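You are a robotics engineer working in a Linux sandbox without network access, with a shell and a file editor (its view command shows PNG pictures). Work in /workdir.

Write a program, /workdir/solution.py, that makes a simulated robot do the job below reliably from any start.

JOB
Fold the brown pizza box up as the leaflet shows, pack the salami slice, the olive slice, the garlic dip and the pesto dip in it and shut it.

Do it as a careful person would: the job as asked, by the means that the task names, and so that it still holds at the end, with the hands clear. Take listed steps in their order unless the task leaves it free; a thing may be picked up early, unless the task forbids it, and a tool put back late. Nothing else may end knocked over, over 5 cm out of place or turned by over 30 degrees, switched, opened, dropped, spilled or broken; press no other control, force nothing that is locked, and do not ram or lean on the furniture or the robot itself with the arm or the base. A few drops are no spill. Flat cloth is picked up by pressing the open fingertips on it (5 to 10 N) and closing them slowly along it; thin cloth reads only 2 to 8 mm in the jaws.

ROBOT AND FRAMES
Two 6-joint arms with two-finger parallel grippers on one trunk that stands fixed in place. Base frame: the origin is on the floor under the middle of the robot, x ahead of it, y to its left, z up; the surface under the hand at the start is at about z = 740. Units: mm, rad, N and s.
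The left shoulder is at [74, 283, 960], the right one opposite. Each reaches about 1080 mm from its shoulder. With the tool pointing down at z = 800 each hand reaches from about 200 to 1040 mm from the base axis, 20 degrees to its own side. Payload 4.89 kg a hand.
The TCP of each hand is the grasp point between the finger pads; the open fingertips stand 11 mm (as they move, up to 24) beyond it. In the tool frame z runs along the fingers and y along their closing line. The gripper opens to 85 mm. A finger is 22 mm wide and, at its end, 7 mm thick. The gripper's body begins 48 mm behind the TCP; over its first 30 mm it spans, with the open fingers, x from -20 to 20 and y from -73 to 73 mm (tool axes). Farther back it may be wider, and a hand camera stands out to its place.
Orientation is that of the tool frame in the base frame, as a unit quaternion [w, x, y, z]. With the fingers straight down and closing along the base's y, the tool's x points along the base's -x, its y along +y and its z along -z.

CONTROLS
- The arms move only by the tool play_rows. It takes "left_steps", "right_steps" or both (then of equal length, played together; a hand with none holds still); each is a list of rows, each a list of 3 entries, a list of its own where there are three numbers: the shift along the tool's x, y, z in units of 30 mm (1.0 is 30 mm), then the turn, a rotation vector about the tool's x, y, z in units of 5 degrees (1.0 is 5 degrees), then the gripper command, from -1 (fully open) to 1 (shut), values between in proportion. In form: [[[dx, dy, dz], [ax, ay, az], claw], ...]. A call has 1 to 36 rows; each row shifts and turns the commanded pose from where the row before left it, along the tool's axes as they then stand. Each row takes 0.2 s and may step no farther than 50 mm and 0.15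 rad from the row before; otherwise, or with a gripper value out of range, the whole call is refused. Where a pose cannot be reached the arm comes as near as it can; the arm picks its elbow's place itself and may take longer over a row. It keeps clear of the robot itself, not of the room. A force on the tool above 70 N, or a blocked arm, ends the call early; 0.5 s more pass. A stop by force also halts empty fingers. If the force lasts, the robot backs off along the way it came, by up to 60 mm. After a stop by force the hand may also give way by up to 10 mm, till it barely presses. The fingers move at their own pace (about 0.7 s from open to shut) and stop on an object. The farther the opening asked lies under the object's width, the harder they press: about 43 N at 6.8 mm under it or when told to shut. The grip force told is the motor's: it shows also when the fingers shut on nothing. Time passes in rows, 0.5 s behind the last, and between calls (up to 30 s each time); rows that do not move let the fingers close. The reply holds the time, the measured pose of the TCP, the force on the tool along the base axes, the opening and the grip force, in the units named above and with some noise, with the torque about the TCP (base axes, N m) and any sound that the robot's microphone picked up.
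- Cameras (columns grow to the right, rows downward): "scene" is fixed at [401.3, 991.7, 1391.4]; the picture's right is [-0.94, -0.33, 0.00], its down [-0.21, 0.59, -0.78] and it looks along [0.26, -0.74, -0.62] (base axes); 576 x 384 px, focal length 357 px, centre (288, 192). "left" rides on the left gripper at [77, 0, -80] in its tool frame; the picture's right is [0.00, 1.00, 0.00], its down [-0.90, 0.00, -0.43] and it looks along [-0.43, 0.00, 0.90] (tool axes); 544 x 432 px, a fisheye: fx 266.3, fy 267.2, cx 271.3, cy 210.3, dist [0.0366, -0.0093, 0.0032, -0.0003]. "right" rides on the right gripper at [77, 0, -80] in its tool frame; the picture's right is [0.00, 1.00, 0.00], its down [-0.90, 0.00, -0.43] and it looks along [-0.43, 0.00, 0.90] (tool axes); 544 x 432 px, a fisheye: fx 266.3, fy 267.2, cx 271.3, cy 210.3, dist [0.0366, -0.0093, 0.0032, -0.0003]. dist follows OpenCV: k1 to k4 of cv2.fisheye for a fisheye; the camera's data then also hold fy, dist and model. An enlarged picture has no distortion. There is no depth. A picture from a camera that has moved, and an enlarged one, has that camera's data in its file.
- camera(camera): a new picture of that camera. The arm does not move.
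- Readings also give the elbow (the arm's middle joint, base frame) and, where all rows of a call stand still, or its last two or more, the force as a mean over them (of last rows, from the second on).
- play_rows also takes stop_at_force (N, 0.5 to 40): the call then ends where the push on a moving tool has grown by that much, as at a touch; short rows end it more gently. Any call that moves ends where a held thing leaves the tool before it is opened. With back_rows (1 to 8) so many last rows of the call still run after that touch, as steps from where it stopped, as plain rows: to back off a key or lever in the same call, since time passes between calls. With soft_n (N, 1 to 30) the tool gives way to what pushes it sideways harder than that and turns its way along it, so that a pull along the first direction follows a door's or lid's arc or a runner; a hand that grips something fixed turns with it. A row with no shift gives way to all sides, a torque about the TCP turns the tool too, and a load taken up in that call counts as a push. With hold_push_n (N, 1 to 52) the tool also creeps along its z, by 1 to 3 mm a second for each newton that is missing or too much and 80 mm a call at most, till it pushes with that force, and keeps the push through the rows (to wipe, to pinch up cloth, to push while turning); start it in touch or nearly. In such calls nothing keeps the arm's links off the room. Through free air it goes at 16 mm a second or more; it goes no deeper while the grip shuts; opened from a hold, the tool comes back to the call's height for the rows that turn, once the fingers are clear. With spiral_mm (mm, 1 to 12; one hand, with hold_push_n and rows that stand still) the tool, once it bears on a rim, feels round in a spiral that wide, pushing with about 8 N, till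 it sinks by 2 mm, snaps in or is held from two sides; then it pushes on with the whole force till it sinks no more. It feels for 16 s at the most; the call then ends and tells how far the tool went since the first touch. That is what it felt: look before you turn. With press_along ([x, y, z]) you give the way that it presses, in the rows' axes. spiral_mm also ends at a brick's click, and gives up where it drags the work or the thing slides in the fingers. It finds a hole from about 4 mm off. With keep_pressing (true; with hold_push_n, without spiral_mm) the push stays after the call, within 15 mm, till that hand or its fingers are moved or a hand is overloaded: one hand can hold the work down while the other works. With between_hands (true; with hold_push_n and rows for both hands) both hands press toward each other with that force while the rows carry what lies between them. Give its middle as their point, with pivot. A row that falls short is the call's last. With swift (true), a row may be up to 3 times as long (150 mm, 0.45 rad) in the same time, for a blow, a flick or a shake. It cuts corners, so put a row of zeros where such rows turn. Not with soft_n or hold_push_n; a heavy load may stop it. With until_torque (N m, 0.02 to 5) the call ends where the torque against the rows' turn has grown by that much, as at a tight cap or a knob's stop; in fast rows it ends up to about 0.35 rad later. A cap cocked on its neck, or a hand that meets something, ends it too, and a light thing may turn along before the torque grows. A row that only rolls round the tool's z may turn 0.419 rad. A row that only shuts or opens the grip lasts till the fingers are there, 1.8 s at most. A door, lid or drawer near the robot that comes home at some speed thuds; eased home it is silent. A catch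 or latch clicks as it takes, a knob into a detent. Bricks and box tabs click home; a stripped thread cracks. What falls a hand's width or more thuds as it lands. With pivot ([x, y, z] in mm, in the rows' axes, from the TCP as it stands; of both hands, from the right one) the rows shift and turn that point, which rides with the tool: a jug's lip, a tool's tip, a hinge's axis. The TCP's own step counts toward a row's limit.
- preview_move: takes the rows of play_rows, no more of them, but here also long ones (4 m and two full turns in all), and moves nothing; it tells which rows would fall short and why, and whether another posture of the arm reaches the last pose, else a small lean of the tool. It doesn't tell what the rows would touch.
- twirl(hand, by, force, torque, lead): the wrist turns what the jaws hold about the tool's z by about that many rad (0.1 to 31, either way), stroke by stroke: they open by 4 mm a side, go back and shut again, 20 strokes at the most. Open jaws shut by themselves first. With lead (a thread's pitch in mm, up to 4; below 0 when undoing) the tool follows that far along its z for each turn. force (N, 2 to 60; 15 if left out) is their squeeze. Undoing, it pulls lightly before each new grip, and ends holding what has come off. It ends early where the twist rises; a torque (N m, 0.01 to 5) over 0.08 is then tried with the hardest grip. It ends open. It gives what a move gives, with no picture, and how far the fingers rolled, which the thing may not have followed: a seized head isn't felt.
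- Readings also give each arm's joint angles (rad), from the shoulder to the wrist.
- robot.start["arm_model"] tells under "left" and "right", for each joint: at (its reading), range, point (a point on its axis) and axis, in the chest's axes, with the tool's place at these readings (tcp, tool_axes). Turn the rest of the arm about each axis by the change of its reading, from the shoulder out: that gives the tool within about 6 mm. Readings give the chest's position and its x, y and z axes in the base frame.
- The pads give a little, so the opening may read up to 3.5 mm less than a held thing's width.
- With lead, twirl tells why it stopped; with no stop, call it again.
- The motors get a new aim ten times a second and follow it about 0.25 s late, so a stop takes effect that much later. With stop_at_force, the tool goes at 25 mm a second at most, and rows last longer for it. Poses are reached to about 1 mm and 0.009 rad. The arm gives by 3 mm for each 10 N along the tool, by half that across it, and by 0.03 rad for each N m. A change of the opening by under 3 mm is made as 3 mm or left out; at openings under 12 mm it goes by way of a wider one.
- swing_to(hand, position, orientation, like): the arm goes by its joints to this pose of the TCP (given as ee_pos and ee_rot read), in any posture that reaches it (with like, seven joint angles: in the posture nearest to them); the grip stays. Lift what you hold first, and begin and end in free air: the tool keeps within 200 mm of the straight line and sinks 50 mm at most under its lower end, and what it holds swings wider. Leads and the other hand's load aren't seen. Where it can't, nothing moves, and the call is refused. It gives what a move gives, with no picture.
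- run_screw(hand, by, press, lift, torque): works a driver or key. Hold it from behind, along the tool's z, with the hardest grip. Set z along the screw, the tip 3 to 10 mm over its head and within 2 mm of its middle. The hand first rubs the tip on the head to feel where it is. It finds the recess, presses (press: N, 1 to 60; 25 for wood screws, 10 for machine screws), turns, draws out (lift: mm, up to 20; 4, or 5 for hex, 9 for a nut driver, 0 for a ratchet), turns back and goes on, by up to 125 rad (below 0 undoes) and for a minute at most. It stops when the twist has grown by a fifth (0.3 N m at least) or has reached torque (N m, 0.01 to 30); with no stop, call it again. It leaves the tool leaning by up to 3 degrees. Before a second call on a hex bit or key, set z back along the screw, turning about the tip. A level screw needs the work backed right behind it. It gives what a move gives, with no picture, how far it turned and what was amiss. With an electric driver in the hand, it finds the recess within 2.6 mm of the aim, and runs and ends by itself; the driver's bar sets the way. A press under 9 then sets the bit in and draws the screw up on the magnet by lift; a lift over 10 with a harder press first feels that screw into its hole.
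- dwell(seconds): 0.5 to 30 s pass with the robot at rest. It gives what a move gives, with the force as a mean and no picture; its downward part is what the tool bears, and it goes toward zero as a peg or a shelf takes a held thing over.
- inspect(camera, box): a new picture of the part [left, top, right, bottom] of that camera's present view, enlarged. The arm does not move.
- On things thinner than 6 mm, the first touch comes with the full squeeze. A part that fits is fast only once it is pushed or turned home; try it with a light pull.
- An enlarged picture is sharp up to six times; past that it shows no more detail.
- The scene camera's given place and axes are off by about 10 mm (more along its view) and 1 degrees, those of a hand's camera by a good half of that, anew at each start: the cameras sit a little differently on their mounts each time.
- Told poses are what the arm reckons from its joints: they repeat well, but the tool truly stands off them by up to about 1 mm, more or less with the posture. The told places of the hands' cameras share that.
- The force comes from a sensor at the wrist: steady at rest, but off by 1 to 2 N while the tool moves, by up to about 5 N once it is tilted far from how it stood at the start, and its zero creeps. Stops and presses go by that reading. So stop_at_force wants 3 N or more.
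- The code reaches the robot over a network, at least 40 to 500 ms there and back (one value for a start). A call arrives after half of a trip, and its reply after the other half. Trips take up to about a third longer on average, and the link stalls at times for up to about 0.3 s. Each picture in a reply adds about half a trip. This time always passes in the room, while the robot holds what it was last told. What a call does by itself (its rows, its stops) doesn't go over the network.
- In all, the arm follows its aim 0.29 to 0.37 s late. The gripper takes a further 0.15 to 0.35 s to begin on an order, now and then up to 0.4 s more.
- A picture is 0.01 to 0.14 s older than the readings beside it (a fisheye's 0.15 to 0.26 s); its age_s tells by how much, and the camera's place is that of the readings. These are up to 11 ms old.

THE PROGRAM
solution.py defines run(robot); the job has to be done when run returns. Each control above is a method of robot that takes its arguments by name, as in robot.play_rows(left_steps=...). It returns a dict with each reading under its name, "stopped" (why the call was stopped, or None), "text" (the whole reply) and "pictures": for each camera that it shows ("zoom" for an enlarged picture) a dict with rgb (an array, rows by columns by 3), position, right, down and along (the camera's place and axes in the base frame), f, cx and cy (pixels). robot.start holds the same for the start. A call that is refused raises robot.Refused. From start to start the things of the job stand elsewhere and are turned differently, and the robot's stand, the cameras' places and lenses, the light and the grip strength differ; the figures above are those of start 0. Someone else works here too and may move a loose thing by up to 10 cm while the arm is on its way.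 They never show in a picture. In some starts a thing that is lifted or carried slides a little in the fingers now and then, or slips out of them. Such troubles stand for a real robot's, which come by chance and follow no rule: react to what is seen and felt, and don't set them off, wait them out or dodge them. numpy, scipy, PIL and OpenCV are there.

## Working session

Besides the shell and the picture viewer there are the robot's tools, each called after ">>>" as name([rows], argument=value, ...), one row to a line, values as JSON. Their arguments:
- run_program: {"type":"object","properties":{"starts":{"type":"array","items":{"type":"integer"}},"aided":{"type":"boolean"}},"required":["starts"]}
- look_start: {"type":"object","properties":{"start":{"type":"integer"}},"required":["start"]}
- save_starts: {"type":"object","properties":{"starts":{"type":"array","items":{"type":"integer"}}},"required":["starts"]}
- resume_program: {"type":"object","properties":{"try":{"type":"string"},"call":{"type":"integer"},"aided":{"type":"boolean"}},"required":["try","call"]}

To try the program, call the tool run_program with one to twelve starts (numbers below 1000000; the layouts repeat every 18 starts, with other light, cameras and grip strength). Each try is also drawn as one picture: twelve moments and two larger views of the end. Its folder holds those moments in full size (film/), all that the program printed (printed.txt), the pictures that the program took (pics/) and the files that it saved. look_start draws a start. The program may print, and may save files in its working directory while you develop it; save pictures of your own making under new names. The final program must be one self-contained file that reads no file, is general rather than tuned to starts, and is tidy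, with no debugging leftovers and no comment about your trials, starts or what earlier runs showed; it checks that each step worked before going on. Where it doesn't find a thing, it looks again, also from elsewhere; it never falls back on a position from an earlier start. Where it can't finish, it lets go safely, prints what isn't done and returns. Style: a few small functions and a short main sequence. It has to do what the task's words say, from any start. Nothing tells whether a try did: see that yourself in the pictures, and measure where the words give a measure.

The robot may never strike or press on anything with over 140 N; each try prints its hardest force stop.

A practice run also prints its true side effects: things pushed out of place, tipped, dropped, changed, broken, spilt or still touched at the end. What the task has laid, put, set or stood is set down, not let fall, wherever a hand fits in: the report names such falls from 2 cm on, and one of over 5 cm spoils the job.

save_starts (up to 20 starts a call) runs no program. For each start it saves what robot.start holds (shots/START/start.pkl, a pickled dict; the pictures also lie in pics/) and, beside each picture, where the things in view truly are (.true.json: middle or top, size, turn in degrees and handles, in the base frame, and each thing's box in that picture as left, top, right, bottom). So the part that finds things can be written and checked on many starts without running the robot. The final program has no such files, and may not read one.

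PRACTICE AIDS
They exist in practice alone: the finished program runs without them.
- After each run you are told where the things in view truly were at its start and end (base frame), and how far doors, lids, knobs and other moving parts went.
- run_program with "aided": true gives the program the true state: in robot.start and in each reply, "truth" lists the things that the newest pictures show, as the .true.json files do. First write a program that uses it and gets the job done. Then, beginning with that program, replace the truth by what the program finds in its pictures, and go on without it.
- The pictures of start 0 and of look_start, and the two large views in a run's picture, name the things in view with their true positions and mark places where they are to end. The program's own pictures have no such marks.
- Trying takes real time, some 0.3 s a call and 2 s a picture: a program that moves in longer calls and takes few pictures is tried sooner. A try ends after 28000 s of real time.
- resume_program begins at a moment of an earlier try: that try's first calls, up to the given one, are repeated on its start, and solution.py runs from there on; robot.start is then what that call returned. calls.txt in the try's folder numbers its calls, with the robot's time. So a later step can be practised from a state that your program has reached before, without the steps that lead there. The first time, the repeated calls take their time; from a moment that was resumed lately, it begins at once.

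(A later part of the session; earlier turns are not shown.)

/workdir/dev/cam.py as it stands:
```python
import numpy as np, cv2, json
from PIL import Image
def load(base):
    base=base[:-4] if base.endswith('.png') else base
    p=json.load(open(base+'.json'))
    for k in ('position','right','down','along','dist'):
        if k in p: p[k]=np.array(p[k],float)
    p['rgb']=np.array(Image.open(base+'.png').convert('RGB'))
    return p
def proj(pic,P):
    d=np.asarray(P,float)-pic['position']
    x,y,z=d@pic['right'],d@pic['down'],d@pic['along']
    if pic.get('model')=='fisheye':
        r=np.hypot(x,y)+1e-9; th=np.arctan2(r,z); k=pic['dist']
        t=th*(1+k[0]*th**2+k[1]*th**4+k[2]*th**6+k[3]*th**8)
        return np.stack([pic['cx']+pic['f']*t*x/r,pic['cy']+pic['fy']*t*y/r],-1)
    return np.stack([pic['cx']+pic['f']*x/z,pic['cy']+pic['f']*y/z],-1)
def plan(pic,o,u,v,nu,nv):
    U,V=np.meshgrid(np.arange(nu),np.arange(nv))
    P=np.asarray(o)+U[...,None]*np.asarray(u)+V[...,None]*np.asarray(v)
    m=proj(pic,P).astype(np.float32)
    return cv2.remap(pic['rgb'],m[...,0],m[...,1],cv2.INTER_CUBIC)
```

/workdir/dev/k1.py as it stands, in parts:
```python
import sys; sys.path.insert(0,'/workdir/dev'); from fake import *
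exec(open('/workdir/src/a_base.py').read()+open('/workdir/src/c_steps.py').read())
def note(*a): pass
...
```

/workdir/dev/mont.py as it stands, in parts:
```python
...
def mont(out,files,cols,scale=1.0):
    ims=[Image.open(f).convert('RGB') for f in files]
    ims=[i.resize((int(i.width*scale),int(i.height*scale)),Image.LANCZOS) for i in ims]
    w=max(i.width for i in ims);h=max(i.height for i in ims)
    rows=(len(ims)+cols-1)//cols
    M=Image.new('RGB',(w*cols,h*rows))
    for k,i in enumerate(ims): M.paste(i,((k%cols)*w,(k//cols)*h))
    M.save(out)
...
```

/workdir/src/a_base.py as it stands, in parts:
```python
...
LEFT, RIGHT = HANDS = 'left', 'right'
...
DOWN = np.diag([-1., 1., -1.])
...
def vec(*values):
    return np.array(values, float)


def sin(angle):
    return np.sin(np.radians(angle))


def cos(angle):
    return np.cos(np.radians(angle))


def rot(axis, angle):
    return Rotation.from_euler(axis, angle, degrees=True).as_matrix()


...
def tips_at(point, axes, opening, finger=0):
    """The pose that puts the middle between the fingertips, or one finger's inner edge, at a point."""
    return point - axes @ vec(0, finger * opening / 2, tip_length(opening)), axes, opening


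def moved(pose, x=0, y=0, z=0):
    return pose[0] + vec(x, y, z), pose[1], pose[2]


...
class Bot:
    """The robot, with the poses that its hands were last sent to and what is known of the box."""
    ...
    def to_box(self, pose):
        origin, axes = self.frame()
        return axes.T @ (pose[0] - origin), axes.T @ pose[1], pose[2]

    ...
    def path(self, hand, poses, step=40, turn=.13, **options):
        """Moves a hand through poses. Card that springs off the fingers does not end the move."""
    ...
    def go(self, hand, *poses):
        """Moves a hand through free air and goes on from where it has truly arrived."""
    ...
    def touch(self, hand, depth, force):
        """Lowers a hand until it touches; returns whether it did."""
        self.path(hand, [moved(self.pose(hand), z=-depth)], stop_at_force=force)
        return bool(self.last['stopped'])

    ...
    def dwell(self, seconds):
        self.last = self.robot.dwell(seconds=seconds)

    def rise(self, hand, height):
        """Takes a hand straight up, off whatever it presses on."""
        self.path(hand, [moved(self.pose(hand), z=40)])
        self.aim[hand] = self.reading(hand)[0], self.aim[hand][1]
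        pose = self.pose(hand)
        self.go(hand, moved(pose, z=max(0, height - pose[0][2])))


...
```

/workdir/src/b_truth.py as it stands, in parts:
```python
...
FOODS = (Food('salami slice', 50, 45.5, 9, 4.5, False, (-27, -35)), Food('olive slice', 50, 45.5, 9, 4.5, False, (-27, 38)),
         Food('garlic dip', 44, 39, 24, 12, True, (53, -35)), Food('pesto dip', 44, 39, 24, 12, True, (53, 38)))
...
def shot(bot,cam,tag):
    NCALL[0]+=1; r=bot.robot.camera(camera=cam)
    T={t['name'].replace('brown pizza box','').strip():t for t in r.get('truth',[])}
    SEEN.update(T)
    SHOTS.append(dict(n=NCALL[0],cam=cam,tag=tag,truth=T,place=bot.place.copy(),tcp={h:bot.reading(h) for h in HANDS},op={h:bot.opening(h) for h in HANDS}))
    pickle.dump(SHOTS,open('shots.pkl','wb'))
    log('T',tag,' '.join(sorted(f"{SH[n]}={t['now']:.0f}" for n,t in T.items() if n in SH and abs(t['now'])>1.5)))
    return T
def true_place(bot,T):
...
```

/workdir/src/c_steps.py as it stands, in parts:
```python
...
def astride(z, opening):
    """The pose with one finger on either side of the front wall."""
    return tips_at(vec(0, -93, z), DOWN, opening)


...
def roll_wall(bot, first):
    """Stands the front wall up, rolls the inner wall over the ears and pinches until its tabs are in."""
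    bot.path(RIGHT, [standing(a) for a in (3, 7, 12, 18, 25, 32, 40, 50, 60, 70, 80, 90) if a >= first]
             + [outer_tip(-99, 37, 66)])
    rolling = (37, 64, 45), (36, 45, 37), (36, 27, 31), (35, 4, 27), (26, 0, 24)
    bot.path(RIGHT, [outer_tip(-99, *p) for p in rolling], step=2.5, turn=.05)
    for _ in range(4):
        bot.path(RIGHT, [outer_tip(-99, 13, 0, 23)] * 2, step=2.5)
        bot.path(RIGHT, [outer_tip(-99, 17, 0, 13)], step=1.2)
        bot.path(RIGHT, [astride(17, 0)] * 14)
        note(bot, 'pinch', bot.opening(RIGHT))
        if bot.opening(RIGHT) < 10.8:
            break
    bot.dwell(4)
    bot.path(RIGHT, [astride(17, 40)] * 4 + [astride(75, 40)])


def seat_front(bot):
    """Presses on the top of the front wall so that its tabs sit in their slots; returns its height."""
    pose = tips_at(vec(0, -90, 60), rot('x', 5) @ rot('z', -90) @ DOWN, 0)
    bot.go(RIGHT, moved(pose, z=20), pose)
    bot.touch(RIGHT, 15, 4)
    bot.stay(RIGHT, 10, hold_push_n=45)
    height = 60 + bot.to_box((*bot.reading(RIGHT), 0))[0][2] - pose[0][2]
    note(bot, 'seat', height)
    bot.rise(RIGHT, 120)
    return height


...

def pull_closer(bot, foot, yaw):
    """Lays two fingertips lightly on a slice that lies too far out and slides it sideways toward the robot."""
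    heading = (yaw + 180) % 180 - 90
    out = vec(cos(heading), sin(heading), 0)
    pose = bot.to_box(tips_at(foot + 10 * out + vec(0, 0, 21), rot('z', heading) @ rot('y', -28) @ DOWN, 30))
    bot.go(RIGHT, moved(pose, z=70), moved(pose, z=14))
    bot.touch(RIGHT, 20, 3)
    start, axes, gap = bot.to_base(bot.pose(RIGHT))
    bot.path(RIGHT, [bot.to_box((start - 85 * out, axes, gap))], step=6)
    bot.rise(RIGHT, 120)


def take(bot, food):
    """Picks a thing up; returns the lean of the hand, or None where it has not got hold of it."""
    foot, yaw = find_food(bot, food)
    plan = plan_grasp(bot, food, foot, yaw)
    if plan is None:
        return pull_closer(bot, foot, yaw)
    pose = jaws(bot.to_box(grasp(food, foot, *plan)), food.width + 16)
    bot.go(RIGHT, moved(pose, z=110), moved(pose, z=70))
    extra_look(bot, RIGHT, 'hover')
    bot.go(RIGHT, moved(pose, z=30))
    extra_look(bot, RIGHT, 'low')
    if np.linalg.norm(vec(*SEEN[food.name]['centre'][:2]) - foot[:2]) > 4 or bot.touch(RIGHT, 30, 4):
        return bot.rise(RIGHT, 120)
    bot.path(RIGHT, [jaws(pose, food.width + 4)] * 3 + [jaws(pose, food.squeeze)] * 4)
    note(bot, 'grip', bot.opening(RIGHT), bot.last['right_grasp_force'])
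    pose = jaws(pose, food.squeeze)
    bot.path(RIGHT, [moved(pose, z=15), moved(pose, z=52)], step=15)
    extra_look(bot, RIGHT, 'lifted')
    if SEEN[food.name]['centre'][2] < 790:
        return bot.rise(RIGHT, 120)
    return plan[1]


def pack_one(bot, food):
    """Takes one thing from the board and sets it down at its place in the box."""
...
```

```bash
cd /workdir && python3 - <<'E'
s=open('src/c_steps.py').read()
a=s.index('def pull_closer'); b=s.index('def take(')
s=s[:a]+'''def pull_closer(bot, foot, yaw):
    """Hooks the fingertips behind a slice that lies too far out and draws it sideways toward the robot."""
    heading = (yaw + 180) % 180 - 90
    out = vec(cos(heading), sin(heading), 0)
    pose = tips_at(foot + 46 * out + vec(0, 0, 12.5), rot('z', heading) @ rot('y', -35) @ DOWN, 30)
    bot.go(RIGHT, moved(bot.to_box(pose), z=70), moved(bot.to_box(pose), z=25))
    if not bot.touch(RIGHT, 25, 4):
        bot.path(RIGHT, [bot.to_box(moved(pose, *(-distance * out))) for distance in (90, 82)], step=8)
    bot.rise(RIGHT, 120)


'''+s[b:]
a=s.index("    bot.dwell(4)\n    bot.path(RIGHT, [astride(17, 40)]"); b=s.index('def seat_front')
s=s[:a]+'''    draw_tabs_down(bot)


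def draw_tabs_down(bot):
    """Lowers the fingers that pinch the front wall, which drags the tabs into their slots, and lets go."""
    bot.path(RIGHT, [astride(9, 0)] * 6, step=1.5)
    bot.path(RIGHT, [astride(11, 40)] * 4 + [astride(75, 40)])


'''+s[b:]
open('src/c_steps.py','w').write(s)
E
cat > src/exp.py <<'E'

def run(robot):
    bot=Bot(robot); true_place(bot,shot(bot,LEFT,''))
    SEEN.update(shot(bot,RIGHT,''))
    bot.board=vec(930,-215)
    pack_one(bot,FOODS[0])
E
cat src/a_base.py src/b_truth.py src/c_steps.py src/exp.py > solution.py; sed -n 1,20p runs/045_start15/log.txt | cut -c1-150
```

```text
0    at (812.7 67.8 19.1)
1 find_blank l (-10.3 90.1 259.7) d (-0.3 0.1 -0.3) F (-0.5 0.2 0.4) op 85.2 | (-0.1 0.1 0.0) 
2 T blank 
2    at (812.5 67.7 18.9)
2 edge 650 limit -189.51003786391016
3 drag l (-30.1 200.1 37.8) d (-0.1 0.1 0.3) F (-0.4 -0.2 1.3) op 0.0 | (0.6 0.4 0.3) 
4 drag l (-30.3 200.2 26.5) d (0.0 0.0 0.0) F (-0.5 -0.6 2.4) op 0.0 | (0.6 0.1 0.9) TOUCH
5 drag r (-70.7 -131.6 34.8) d (-0.5 0.2 -0.4) F (-0.6 0.7 0.9) op 0.0 | (-0.7 0.0 1.9) 
6 drag r (-70.3 -131.8 29.1) d (0.0 0.0 0.0) F (-0.4 0.8 2.7) op 0.0 | (-0.9 -0.2 1.8) TOUCH
7 drag l (4.9 286.5 142.2) d (-0.4 0.2 -0.4) F (-0.1 0.1 -0.1) op 0.0 | (0.7 0.1 -0.7) 
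8 find_blank l (-9.4 89.8 258.9) d (0.6 -0.2 -1.1) F (-0.4 0.2 -0.1) op 85.2 | (-0.1 0.1 -0.1) 
9 T blank 
9    at (771.0 124.2 4.3)
10 drag l (-30.4 200.3 38.2) d (-0.4 0.3 0.7) F (-0.5 -0.2 1.0) op 0.0 | (-0.8 0.5 0.0) 
11 drag l (-30.5 200.3 26.6) d (0.0 0.0 0.0) F (-0.4 -0.4 1.5) op 0.0 | (-0.6 0.2 -0.4) TOUCH
12 drag r (-70.5 -131.6 34.6) d (-0.3 0.1 -0.6) F (-0.2 0.5 0.2) op 0.0 | (-0.2 -0.4 0.9) 
13 drag r (-69.7 -131.7 29.3) d (0.0 0.0 0.0) F (-0.1 0.2 1.5) op 0.0 | (-0.5 -0.1 0.7) TOUCH
14 drag l (-30.7 219.3 142.8) d (-0.4 0.1 0.1) F (-0.3 -0.4 0.1) op 0.0 | (0.4 0.4 0.0) 
15 find_blank l (-10.5 90.1 259.9) d (-0.5 0.1 -0.1) F (-0.1 0.1 0.4) op 84.8 | (-0.1 0.5 0.4) 
16 T blank 
```

>>> resume_program(try="045_start15", call=195, aided=true)

```text
start 15: the program ran to its end; ended at 579 s after 27 calls; force stops 0; side effects: none; picture: runs/047_start15/film.png
truly, at the start (base frame, mm): brown pizza box middle [813.0, 68.0, 741.0], turned 19.0 degrees; salami slice middle [1025.0, -189.0, 760.0], turned 114.0 degrees; brown pizza box inside top [812.0, 69.0, 743.0], turned 19.0 degrees; olive slice middle [950.0, -223.0, 760.0], turned 114.0 degrees; garlic dip middle [889.0, -289.0, 763.0], turned 114.0 degrees; pesto dip middle [823.0, -242.0, 763.0], turned 114.0 degrees; brown pizza box left lid wing middle [633.0, 261.0, 741.0], turned to 0.0 degrees (shut 90.0, open 0.0); brown pizza box left back ear middle [663.0, 144.0, 741.0], turned to 0.0 degrees (shut 90.0, open 0.0); bristle head middle [678.0, -475.0, 759.0], turned -90.0 degrees; brown pizza box lid middle [735.0, 293.0, 741.0], turned to 0.0 degrees (shut 90.0, open 0.0); brown pizza box back wall middle [773.0, 183.0, 741.0], turned to -0.0 degrees (shut 90.0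, open 0.0); soap valve middle [748.0, -405.0, 752.0], turned -90.0 degrees; brown pizza box left side middle [702.0, 30.0, 741.0], turned to 0.0 degrees (shut 90.0, open 0.0); brown pizza box lid flap middle [698.0, 399.0, 741.0], turned to 0.0 degrees (shut 90.0, open 0.0); pump spring middle [778.0, -475.0, 753.0], turned -90.0 degrees; brown pizza box right lid wing middle [835.0, 331.0, 741.0], turned to 0.0 degrees (shut 90.0, open 0.0)
truly, at the end (base frame, mm): brown pizza box middle [763.0, 134.0, 741.0], turned 20.0 degrees; salami slice middle [749.0, 92.0, 753.0], turned -160.0 degrees; brown pizza box inside top [762.0, 135.0, 743.0], turned 20.0 degrees; olive slice middle [725.0, 161.0, 753.0], turned -159.0 degrees; garlic dip middle [889.0, -289.0, 763.0], turned 114.0 degrees; pesto dip middle [823.0, -242.0, 763.0], turned 114.0 degrees; brown pizza box wall top middle [795.0, 46.0, 792.0], turned to 87.4 degrees (shut 90.0, open 0.0); brown pizza box inner wall middle [794.0, 50.0, 767.0], turned to 91.7 degrees (shut 90.0, open 0.0); brown pizza box left side middle [677.0, 102.0, 767.0], turned to 90.1 degrees (shut 90.0, open 0.0); brown pizza box front wall middle [796.0, 43.0, 767.0], turned to 89.4 degrees (shut 90.0, open 0.0); brown pizza box right side middle [848.0, 166.0, 767.0], turned to 90.6 degrees (shut 90.0, open 0.0); brown pizza box left back ear middle [670.0, 201.0, 766.0], turned to 86.1 degrees (shut 90.0, open 0.0); brown pizza box lid flap middle [667.0, 391.0, 905.0], turned to 66.0 degrees (shut 90.0, open 0.0); brown pizza box right back ear middle [789.0, 245.0, 766.0], turned to 86.7 degrees (shut 90.0, open 0.0); brown pizza box back wall middle [722.0, 243.0, 757.0], turned to 37.4 degrees (shut 90.0, open 0.0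); brown pizza box right lid wing middle [775.0, 350.0, 846.0], turned to 89.0 degrees (shut 90.0, open 0.0)
truly, parts that move: brown pizza box left lid wing turns from 90 (shut) to 0 (open) degrees: 0 at the start, 0 to 156.1 on the way, 93.4 at the end; brown pizza box left back ear turns from 90 (shut) to 0 (open) degrees: 0 at the start, -7.4 to 144.7 on the way, 86.1 at the end; brown pizza box lid turns from 90 (shut) to 0 (open) degrees: 0 at the start, -0.6 to 12.6 on the way, 1.2 at the end; brown pizza box back wall turns from 90 (shut) to 0 (open) degrees: -0 at the start, -0 to 88.6 on the way, 37.4 at the end; brown pizza box left side turns from 90 (shut) to 0 (open) degrees: 0 at the start, 0 to 138.1 on the way, 90.1 at the end; brown pizza box lid flap turns from 90 (shut) to 0 (open) degrees: 0 at the start, -0.2 to 112.1 on the way, 66 at the end; brown pizza box right lid wing turns from 90 (shut) to 0 (open) degrees: 0 at the start, 0 to 157.8 on the way, 89 at the end; brown pizza box right back ear turns from 90 (shut) to 0 (open) degrees: 0 at the start, -5.5 to 144.8 on the way, 86.7 at the end
```

```bash
cd /workdir && cut -c1-200 runs/047_start15/log.txt
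```

```text
1 T  FL=66 FW=89 LW=93 RFE=90 RW=89 WT=87
1    at (762.0 136.8 20.0)
2 T  FL=66 FW=89 LW=93 RFE=90 RW=89 WT=87
3 find_food r (27.8 -384.0 190.3) d (-0.3 0.6 0.3) F (-0.6 -0.5 0.7) op 85.2 | (-0.7 -1.7 -0.6) 
4 T food FL=66 FW=89 LW=93 RFE=90 RW=89 WT=87
4 food [1025.0, -189.0, 760.0] 114.0 0
5 pull_closer r (168.2 -393.7 67.4) d (0.3 0.2 0.4) F (-0.6 0.4 1.5) op 30.4 | (-0.8 -1.3 -0.6) 
6 pull_closer r (168.1 -394.2 42.6) d (-0.1 -0.5 0.2) F (-0.8 0.1 1.0) op 30.4 | (-0.6 -1.5 -0.7) 
7 pull_closer r (85.9 -400.0 41.7) d (-0.3 -0.4 -0.3) F (-1.3 -0.1 -0.2) op 30.4 | (-0.6 -1.4 -0.7) 
8 pull_closer r (86.0 -400.4 80.7) d (-0.1 -0.8 -1.3) F (-1.3 -0.6 0.4) op 30.4 | (-0.1 -2.1 -0.9) 
9 pull_closer r (85.6 -400.2 120.6) d (-0.4 0.3 0.6) F (-1.1 -0.3 0.3) op 30.4 | (-0.3 -1.2 -1.1) 
10 find_food r (28.5 -384.6 190.6) d (0.4 0.1 0.6) F (-0.2 -0.0 0.0) op 85.2 | (-0.5 -1.2 -0.7) 
11 T food FL=66 FW=89 LW=93 RFE=90 RW=89 WT=87
11 food [949.0, -223.0, 760.0] 114.0 0
12 take r (52.3 -398.7 105.6) d (-0.1 -0.8 0.7) F (-0.6 -0.1 1.0) op 66.4 | (-0.4 -1.3 -0.9) 
13 T hover FL=66 FW=89 LW=93 RFE=90 RW=89 WT=87
14 take r (52.1 -397.2 64.2) d (-0.3 0.6 -0.7) F (0.1 -0.7 0.4) op 66.4 | (-0.2 -1.2 -0.6) 
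15 T low FL=66 FW=89 LW=93 RFE=90 RW=89 WT=87
16 take r (52.3 -397.2 34.1) d (0.2 0.0 -0.1) F (-0.4 -0.2 1.3) op 66.4 | (-0.1 -1.4 -0.9) 
17 take r (52.9 -397.9 35.4) d (0.5 -0.1 0.5) F (0.2 -1.2 2.1) op 46.0 | (-0.1 -1.5 -0.7) 
17 NOTE grip 46.0 1.5
18 take r (52.7 -397.5 86.4) d (0.4 0.3 -0.5) F (0.2 -0.3 0.0) op 46.0 | (-0.1 -1.4 -0.8) 
19 T lifted FL=66 FW=89 LW=93 RFE=90 RW=89 WT=87
20 pack_one r (-31.5 -35.1 85.9) d (-0.2 -0.1 -1.0) F (-0.6 -0.6 0.3) op 46.0 | (-0.4 -1.3 -0.7) 
20 NOTE carried 46.0 1.6
21 T over BW=38 FL=66 FW=89 IW=92 LBE=86 LFE=90 LS=90 RFE=90 RS=91 WT=87
22 T watch BW=38 FL=66 FW=89 IW=92 LBE=86 LFE=90 LS=90 RFE=90 RS=91 WT=87
23 pack_one r (-31.8 -35.0 32.6) d (-0.5 0.0 -1.3) F (-1.0 -0.7 0.2) op 46.0 | (-0.3 -1.1 -0.9) 
24 pack_one r (-31.5 -34.9 27.9) d (0.0 0.0 0.0) F (-1.2 -0.5 0.5) op 46.0 | (-0.5 -1.3 -0.9) TOUCH
25 pack_one r (-31.5 -34.9 28.1) d (-0.0 -0.0 0.2) F (-0.4 0.0 0.6) op 56.8 | (-0.5 -1.5 -0.8) 
26 pack_one r (-31.8 -35.1 68.3) d (-0.3 -0.2 0.4) F (-1.0 0.1 -0.2) op 56.8 | (-0.6 -1.5 -0.7) 
27 pack_one r (-32.0 -35.3 130.0) d (-0.2 -0.2 0.0) F (0.1 -1.0 0.3) op 56.8 | (-0.9 -1.5 -0.7) 
```

```bash
cd /workdir && cat > dev/data.py <<'E'
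import pickle,glob,os,sys,json
import numpy as np
sys.path.insert(0,'/workdir/dev')
from cam import load
def shots(run):
    """pictures of a run with their truth"""
    S=pickle.load(open(f'/workdir/runs/{run}/shots.pkl','rb'))
    files=sorted(f for f in glob.glob(f'/workdir/runs/{run}/pics/*.png') if not os.path.basename(f).startswith('000'))
    assert len(files)==len(S),(len(files),len(S))
    for s,f in zip(S,files): s['file']=f; assert s['cam'] in f
    return S
E
python3 - <<'E'
import sys; sys.path.insert(0,'/workdir/dev')
from data import *; from mont import mont
S=shots('045_start8')
print([(i,s['cam'][0],s['tag']) for i,s in enumerate(S)])
mont('/workdir/dev/m.png',[s['file'] for s in S[1:13]],4,0.9)
mont('/workdir/dev/m2.png',[s['file'] for s in S[13:25]],4,0.9)
E
```

```text
[(0, 'l', 'blank'), (1, 'l', 'blank'), (2, 'l', 'blank'), (3, 'l', 'blank'), (4, 'l', 'cal90'), (5, 'l', 'cal0'), (6, 'l', 'cal-90'), (7, 'r', 'cal-90'), (8, 'r', 'cal0'), (9, 'r', 'cal90'), (10, 'l', ''), (11, 'l', 'side-1'), (12, 'l', 'side1'), (13, 'r', ''), (14, 'r', 'ear-1'), (15, 'r', 'ear1'), (16, 'r', 'front'), (17, 'r', 'seated'), (18, 'l', ''), (19, 'l', ''), (20, 'l', ''), (21, 'l', 'bear-1'), (22, 'l', 'bear1'), (23, 'l', 'raised'), (24, 'l', 'wing-1'), (25, 'l', 'wing1'), (26, 'l', 'flap'), (27, 'r', 'food'), (28, 'r', 'food'), (29, 'r', 'hover'), (30, 'r', 'low'), (31, 'r', 'lifted'), (32, 'r', 'over'), (33, 'l', 'watch'), (34, 'r', 'packed'), (35, 'r', 'food'), (36, 'r', 'hover'), (37, 'r', 'low'), (38, 'r', 'lifted'), (39, 'r', 'over'), (40, 'l', 'watch'), (41, 'r', 'packed'), (42, 'r', 'food'), (43, 'r', 'hover'), (44, 'r', 'low'), (45, 'r', 'lifted'), (46, 'r', 'over'), (47, 'l', 'watch'), (48, 'r', 'packed'), (49, 'r', 'food'), (50, 'r', 'hover'), (51, 'r', 'low'), (52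, 'r', 'lifted'), (53, 'r', 'over'), (54, 'l', 'watch'), (55, 'r', 'packed'), (56, 'l', 'full'), (57, 'r', 'v24'), (58, 'r', 'v24b'), (59, 'l', 'shut')]
```

View /workdir/dev/m.png

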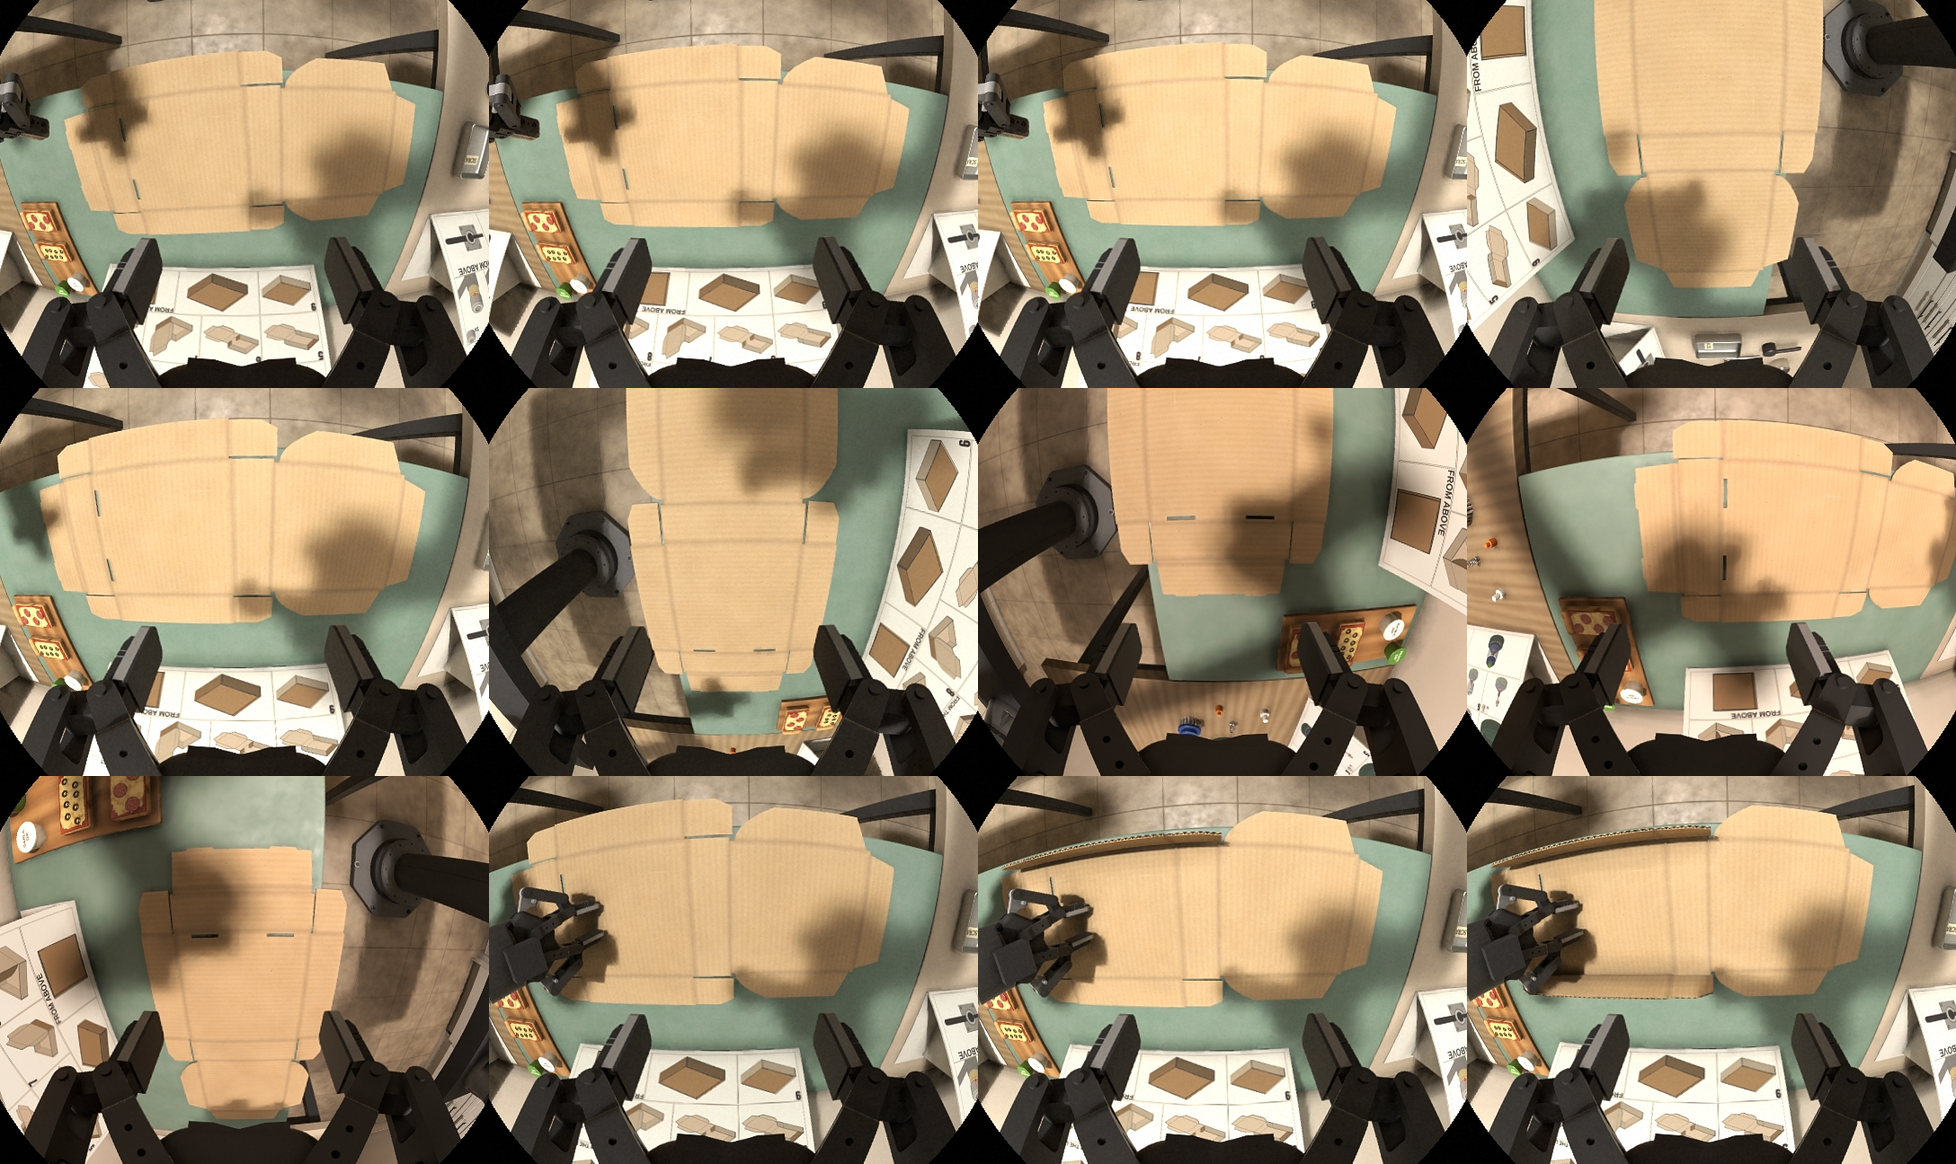

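View /workdir/dev/m2.png

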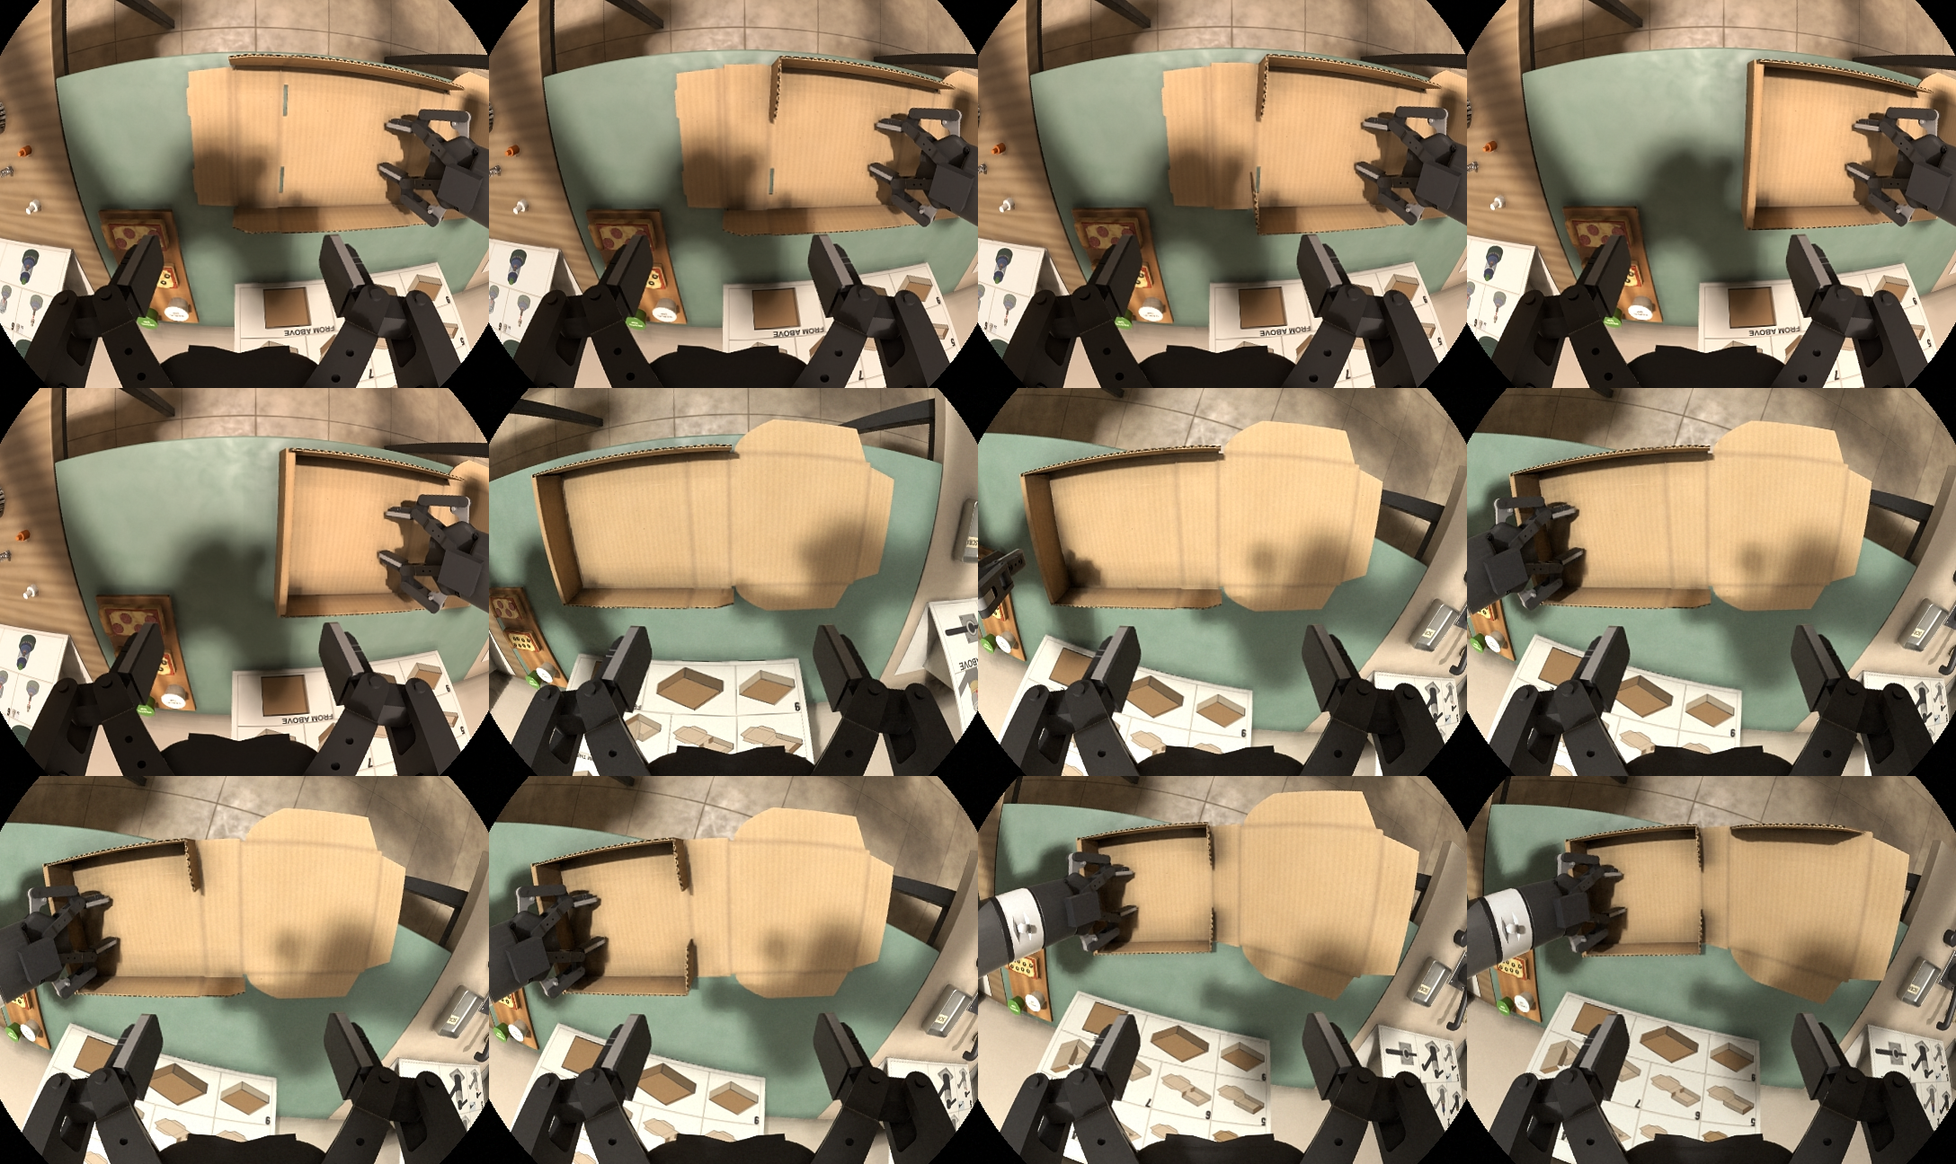

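```bash
cd /workdir && python3 - <<'E'
import sys; sys.path.insert(0,'/workdir/dev')
from data import *; from mont import mont
S=shots('045_start8')
mont('/workdir/dev/m.png',[S[i]['file'] for i in (26,28,29,30,31,32,33,34,42,43,44,45,46,55,56,57,58,59)],5,0.72)
E
```

```text
(no output)
```

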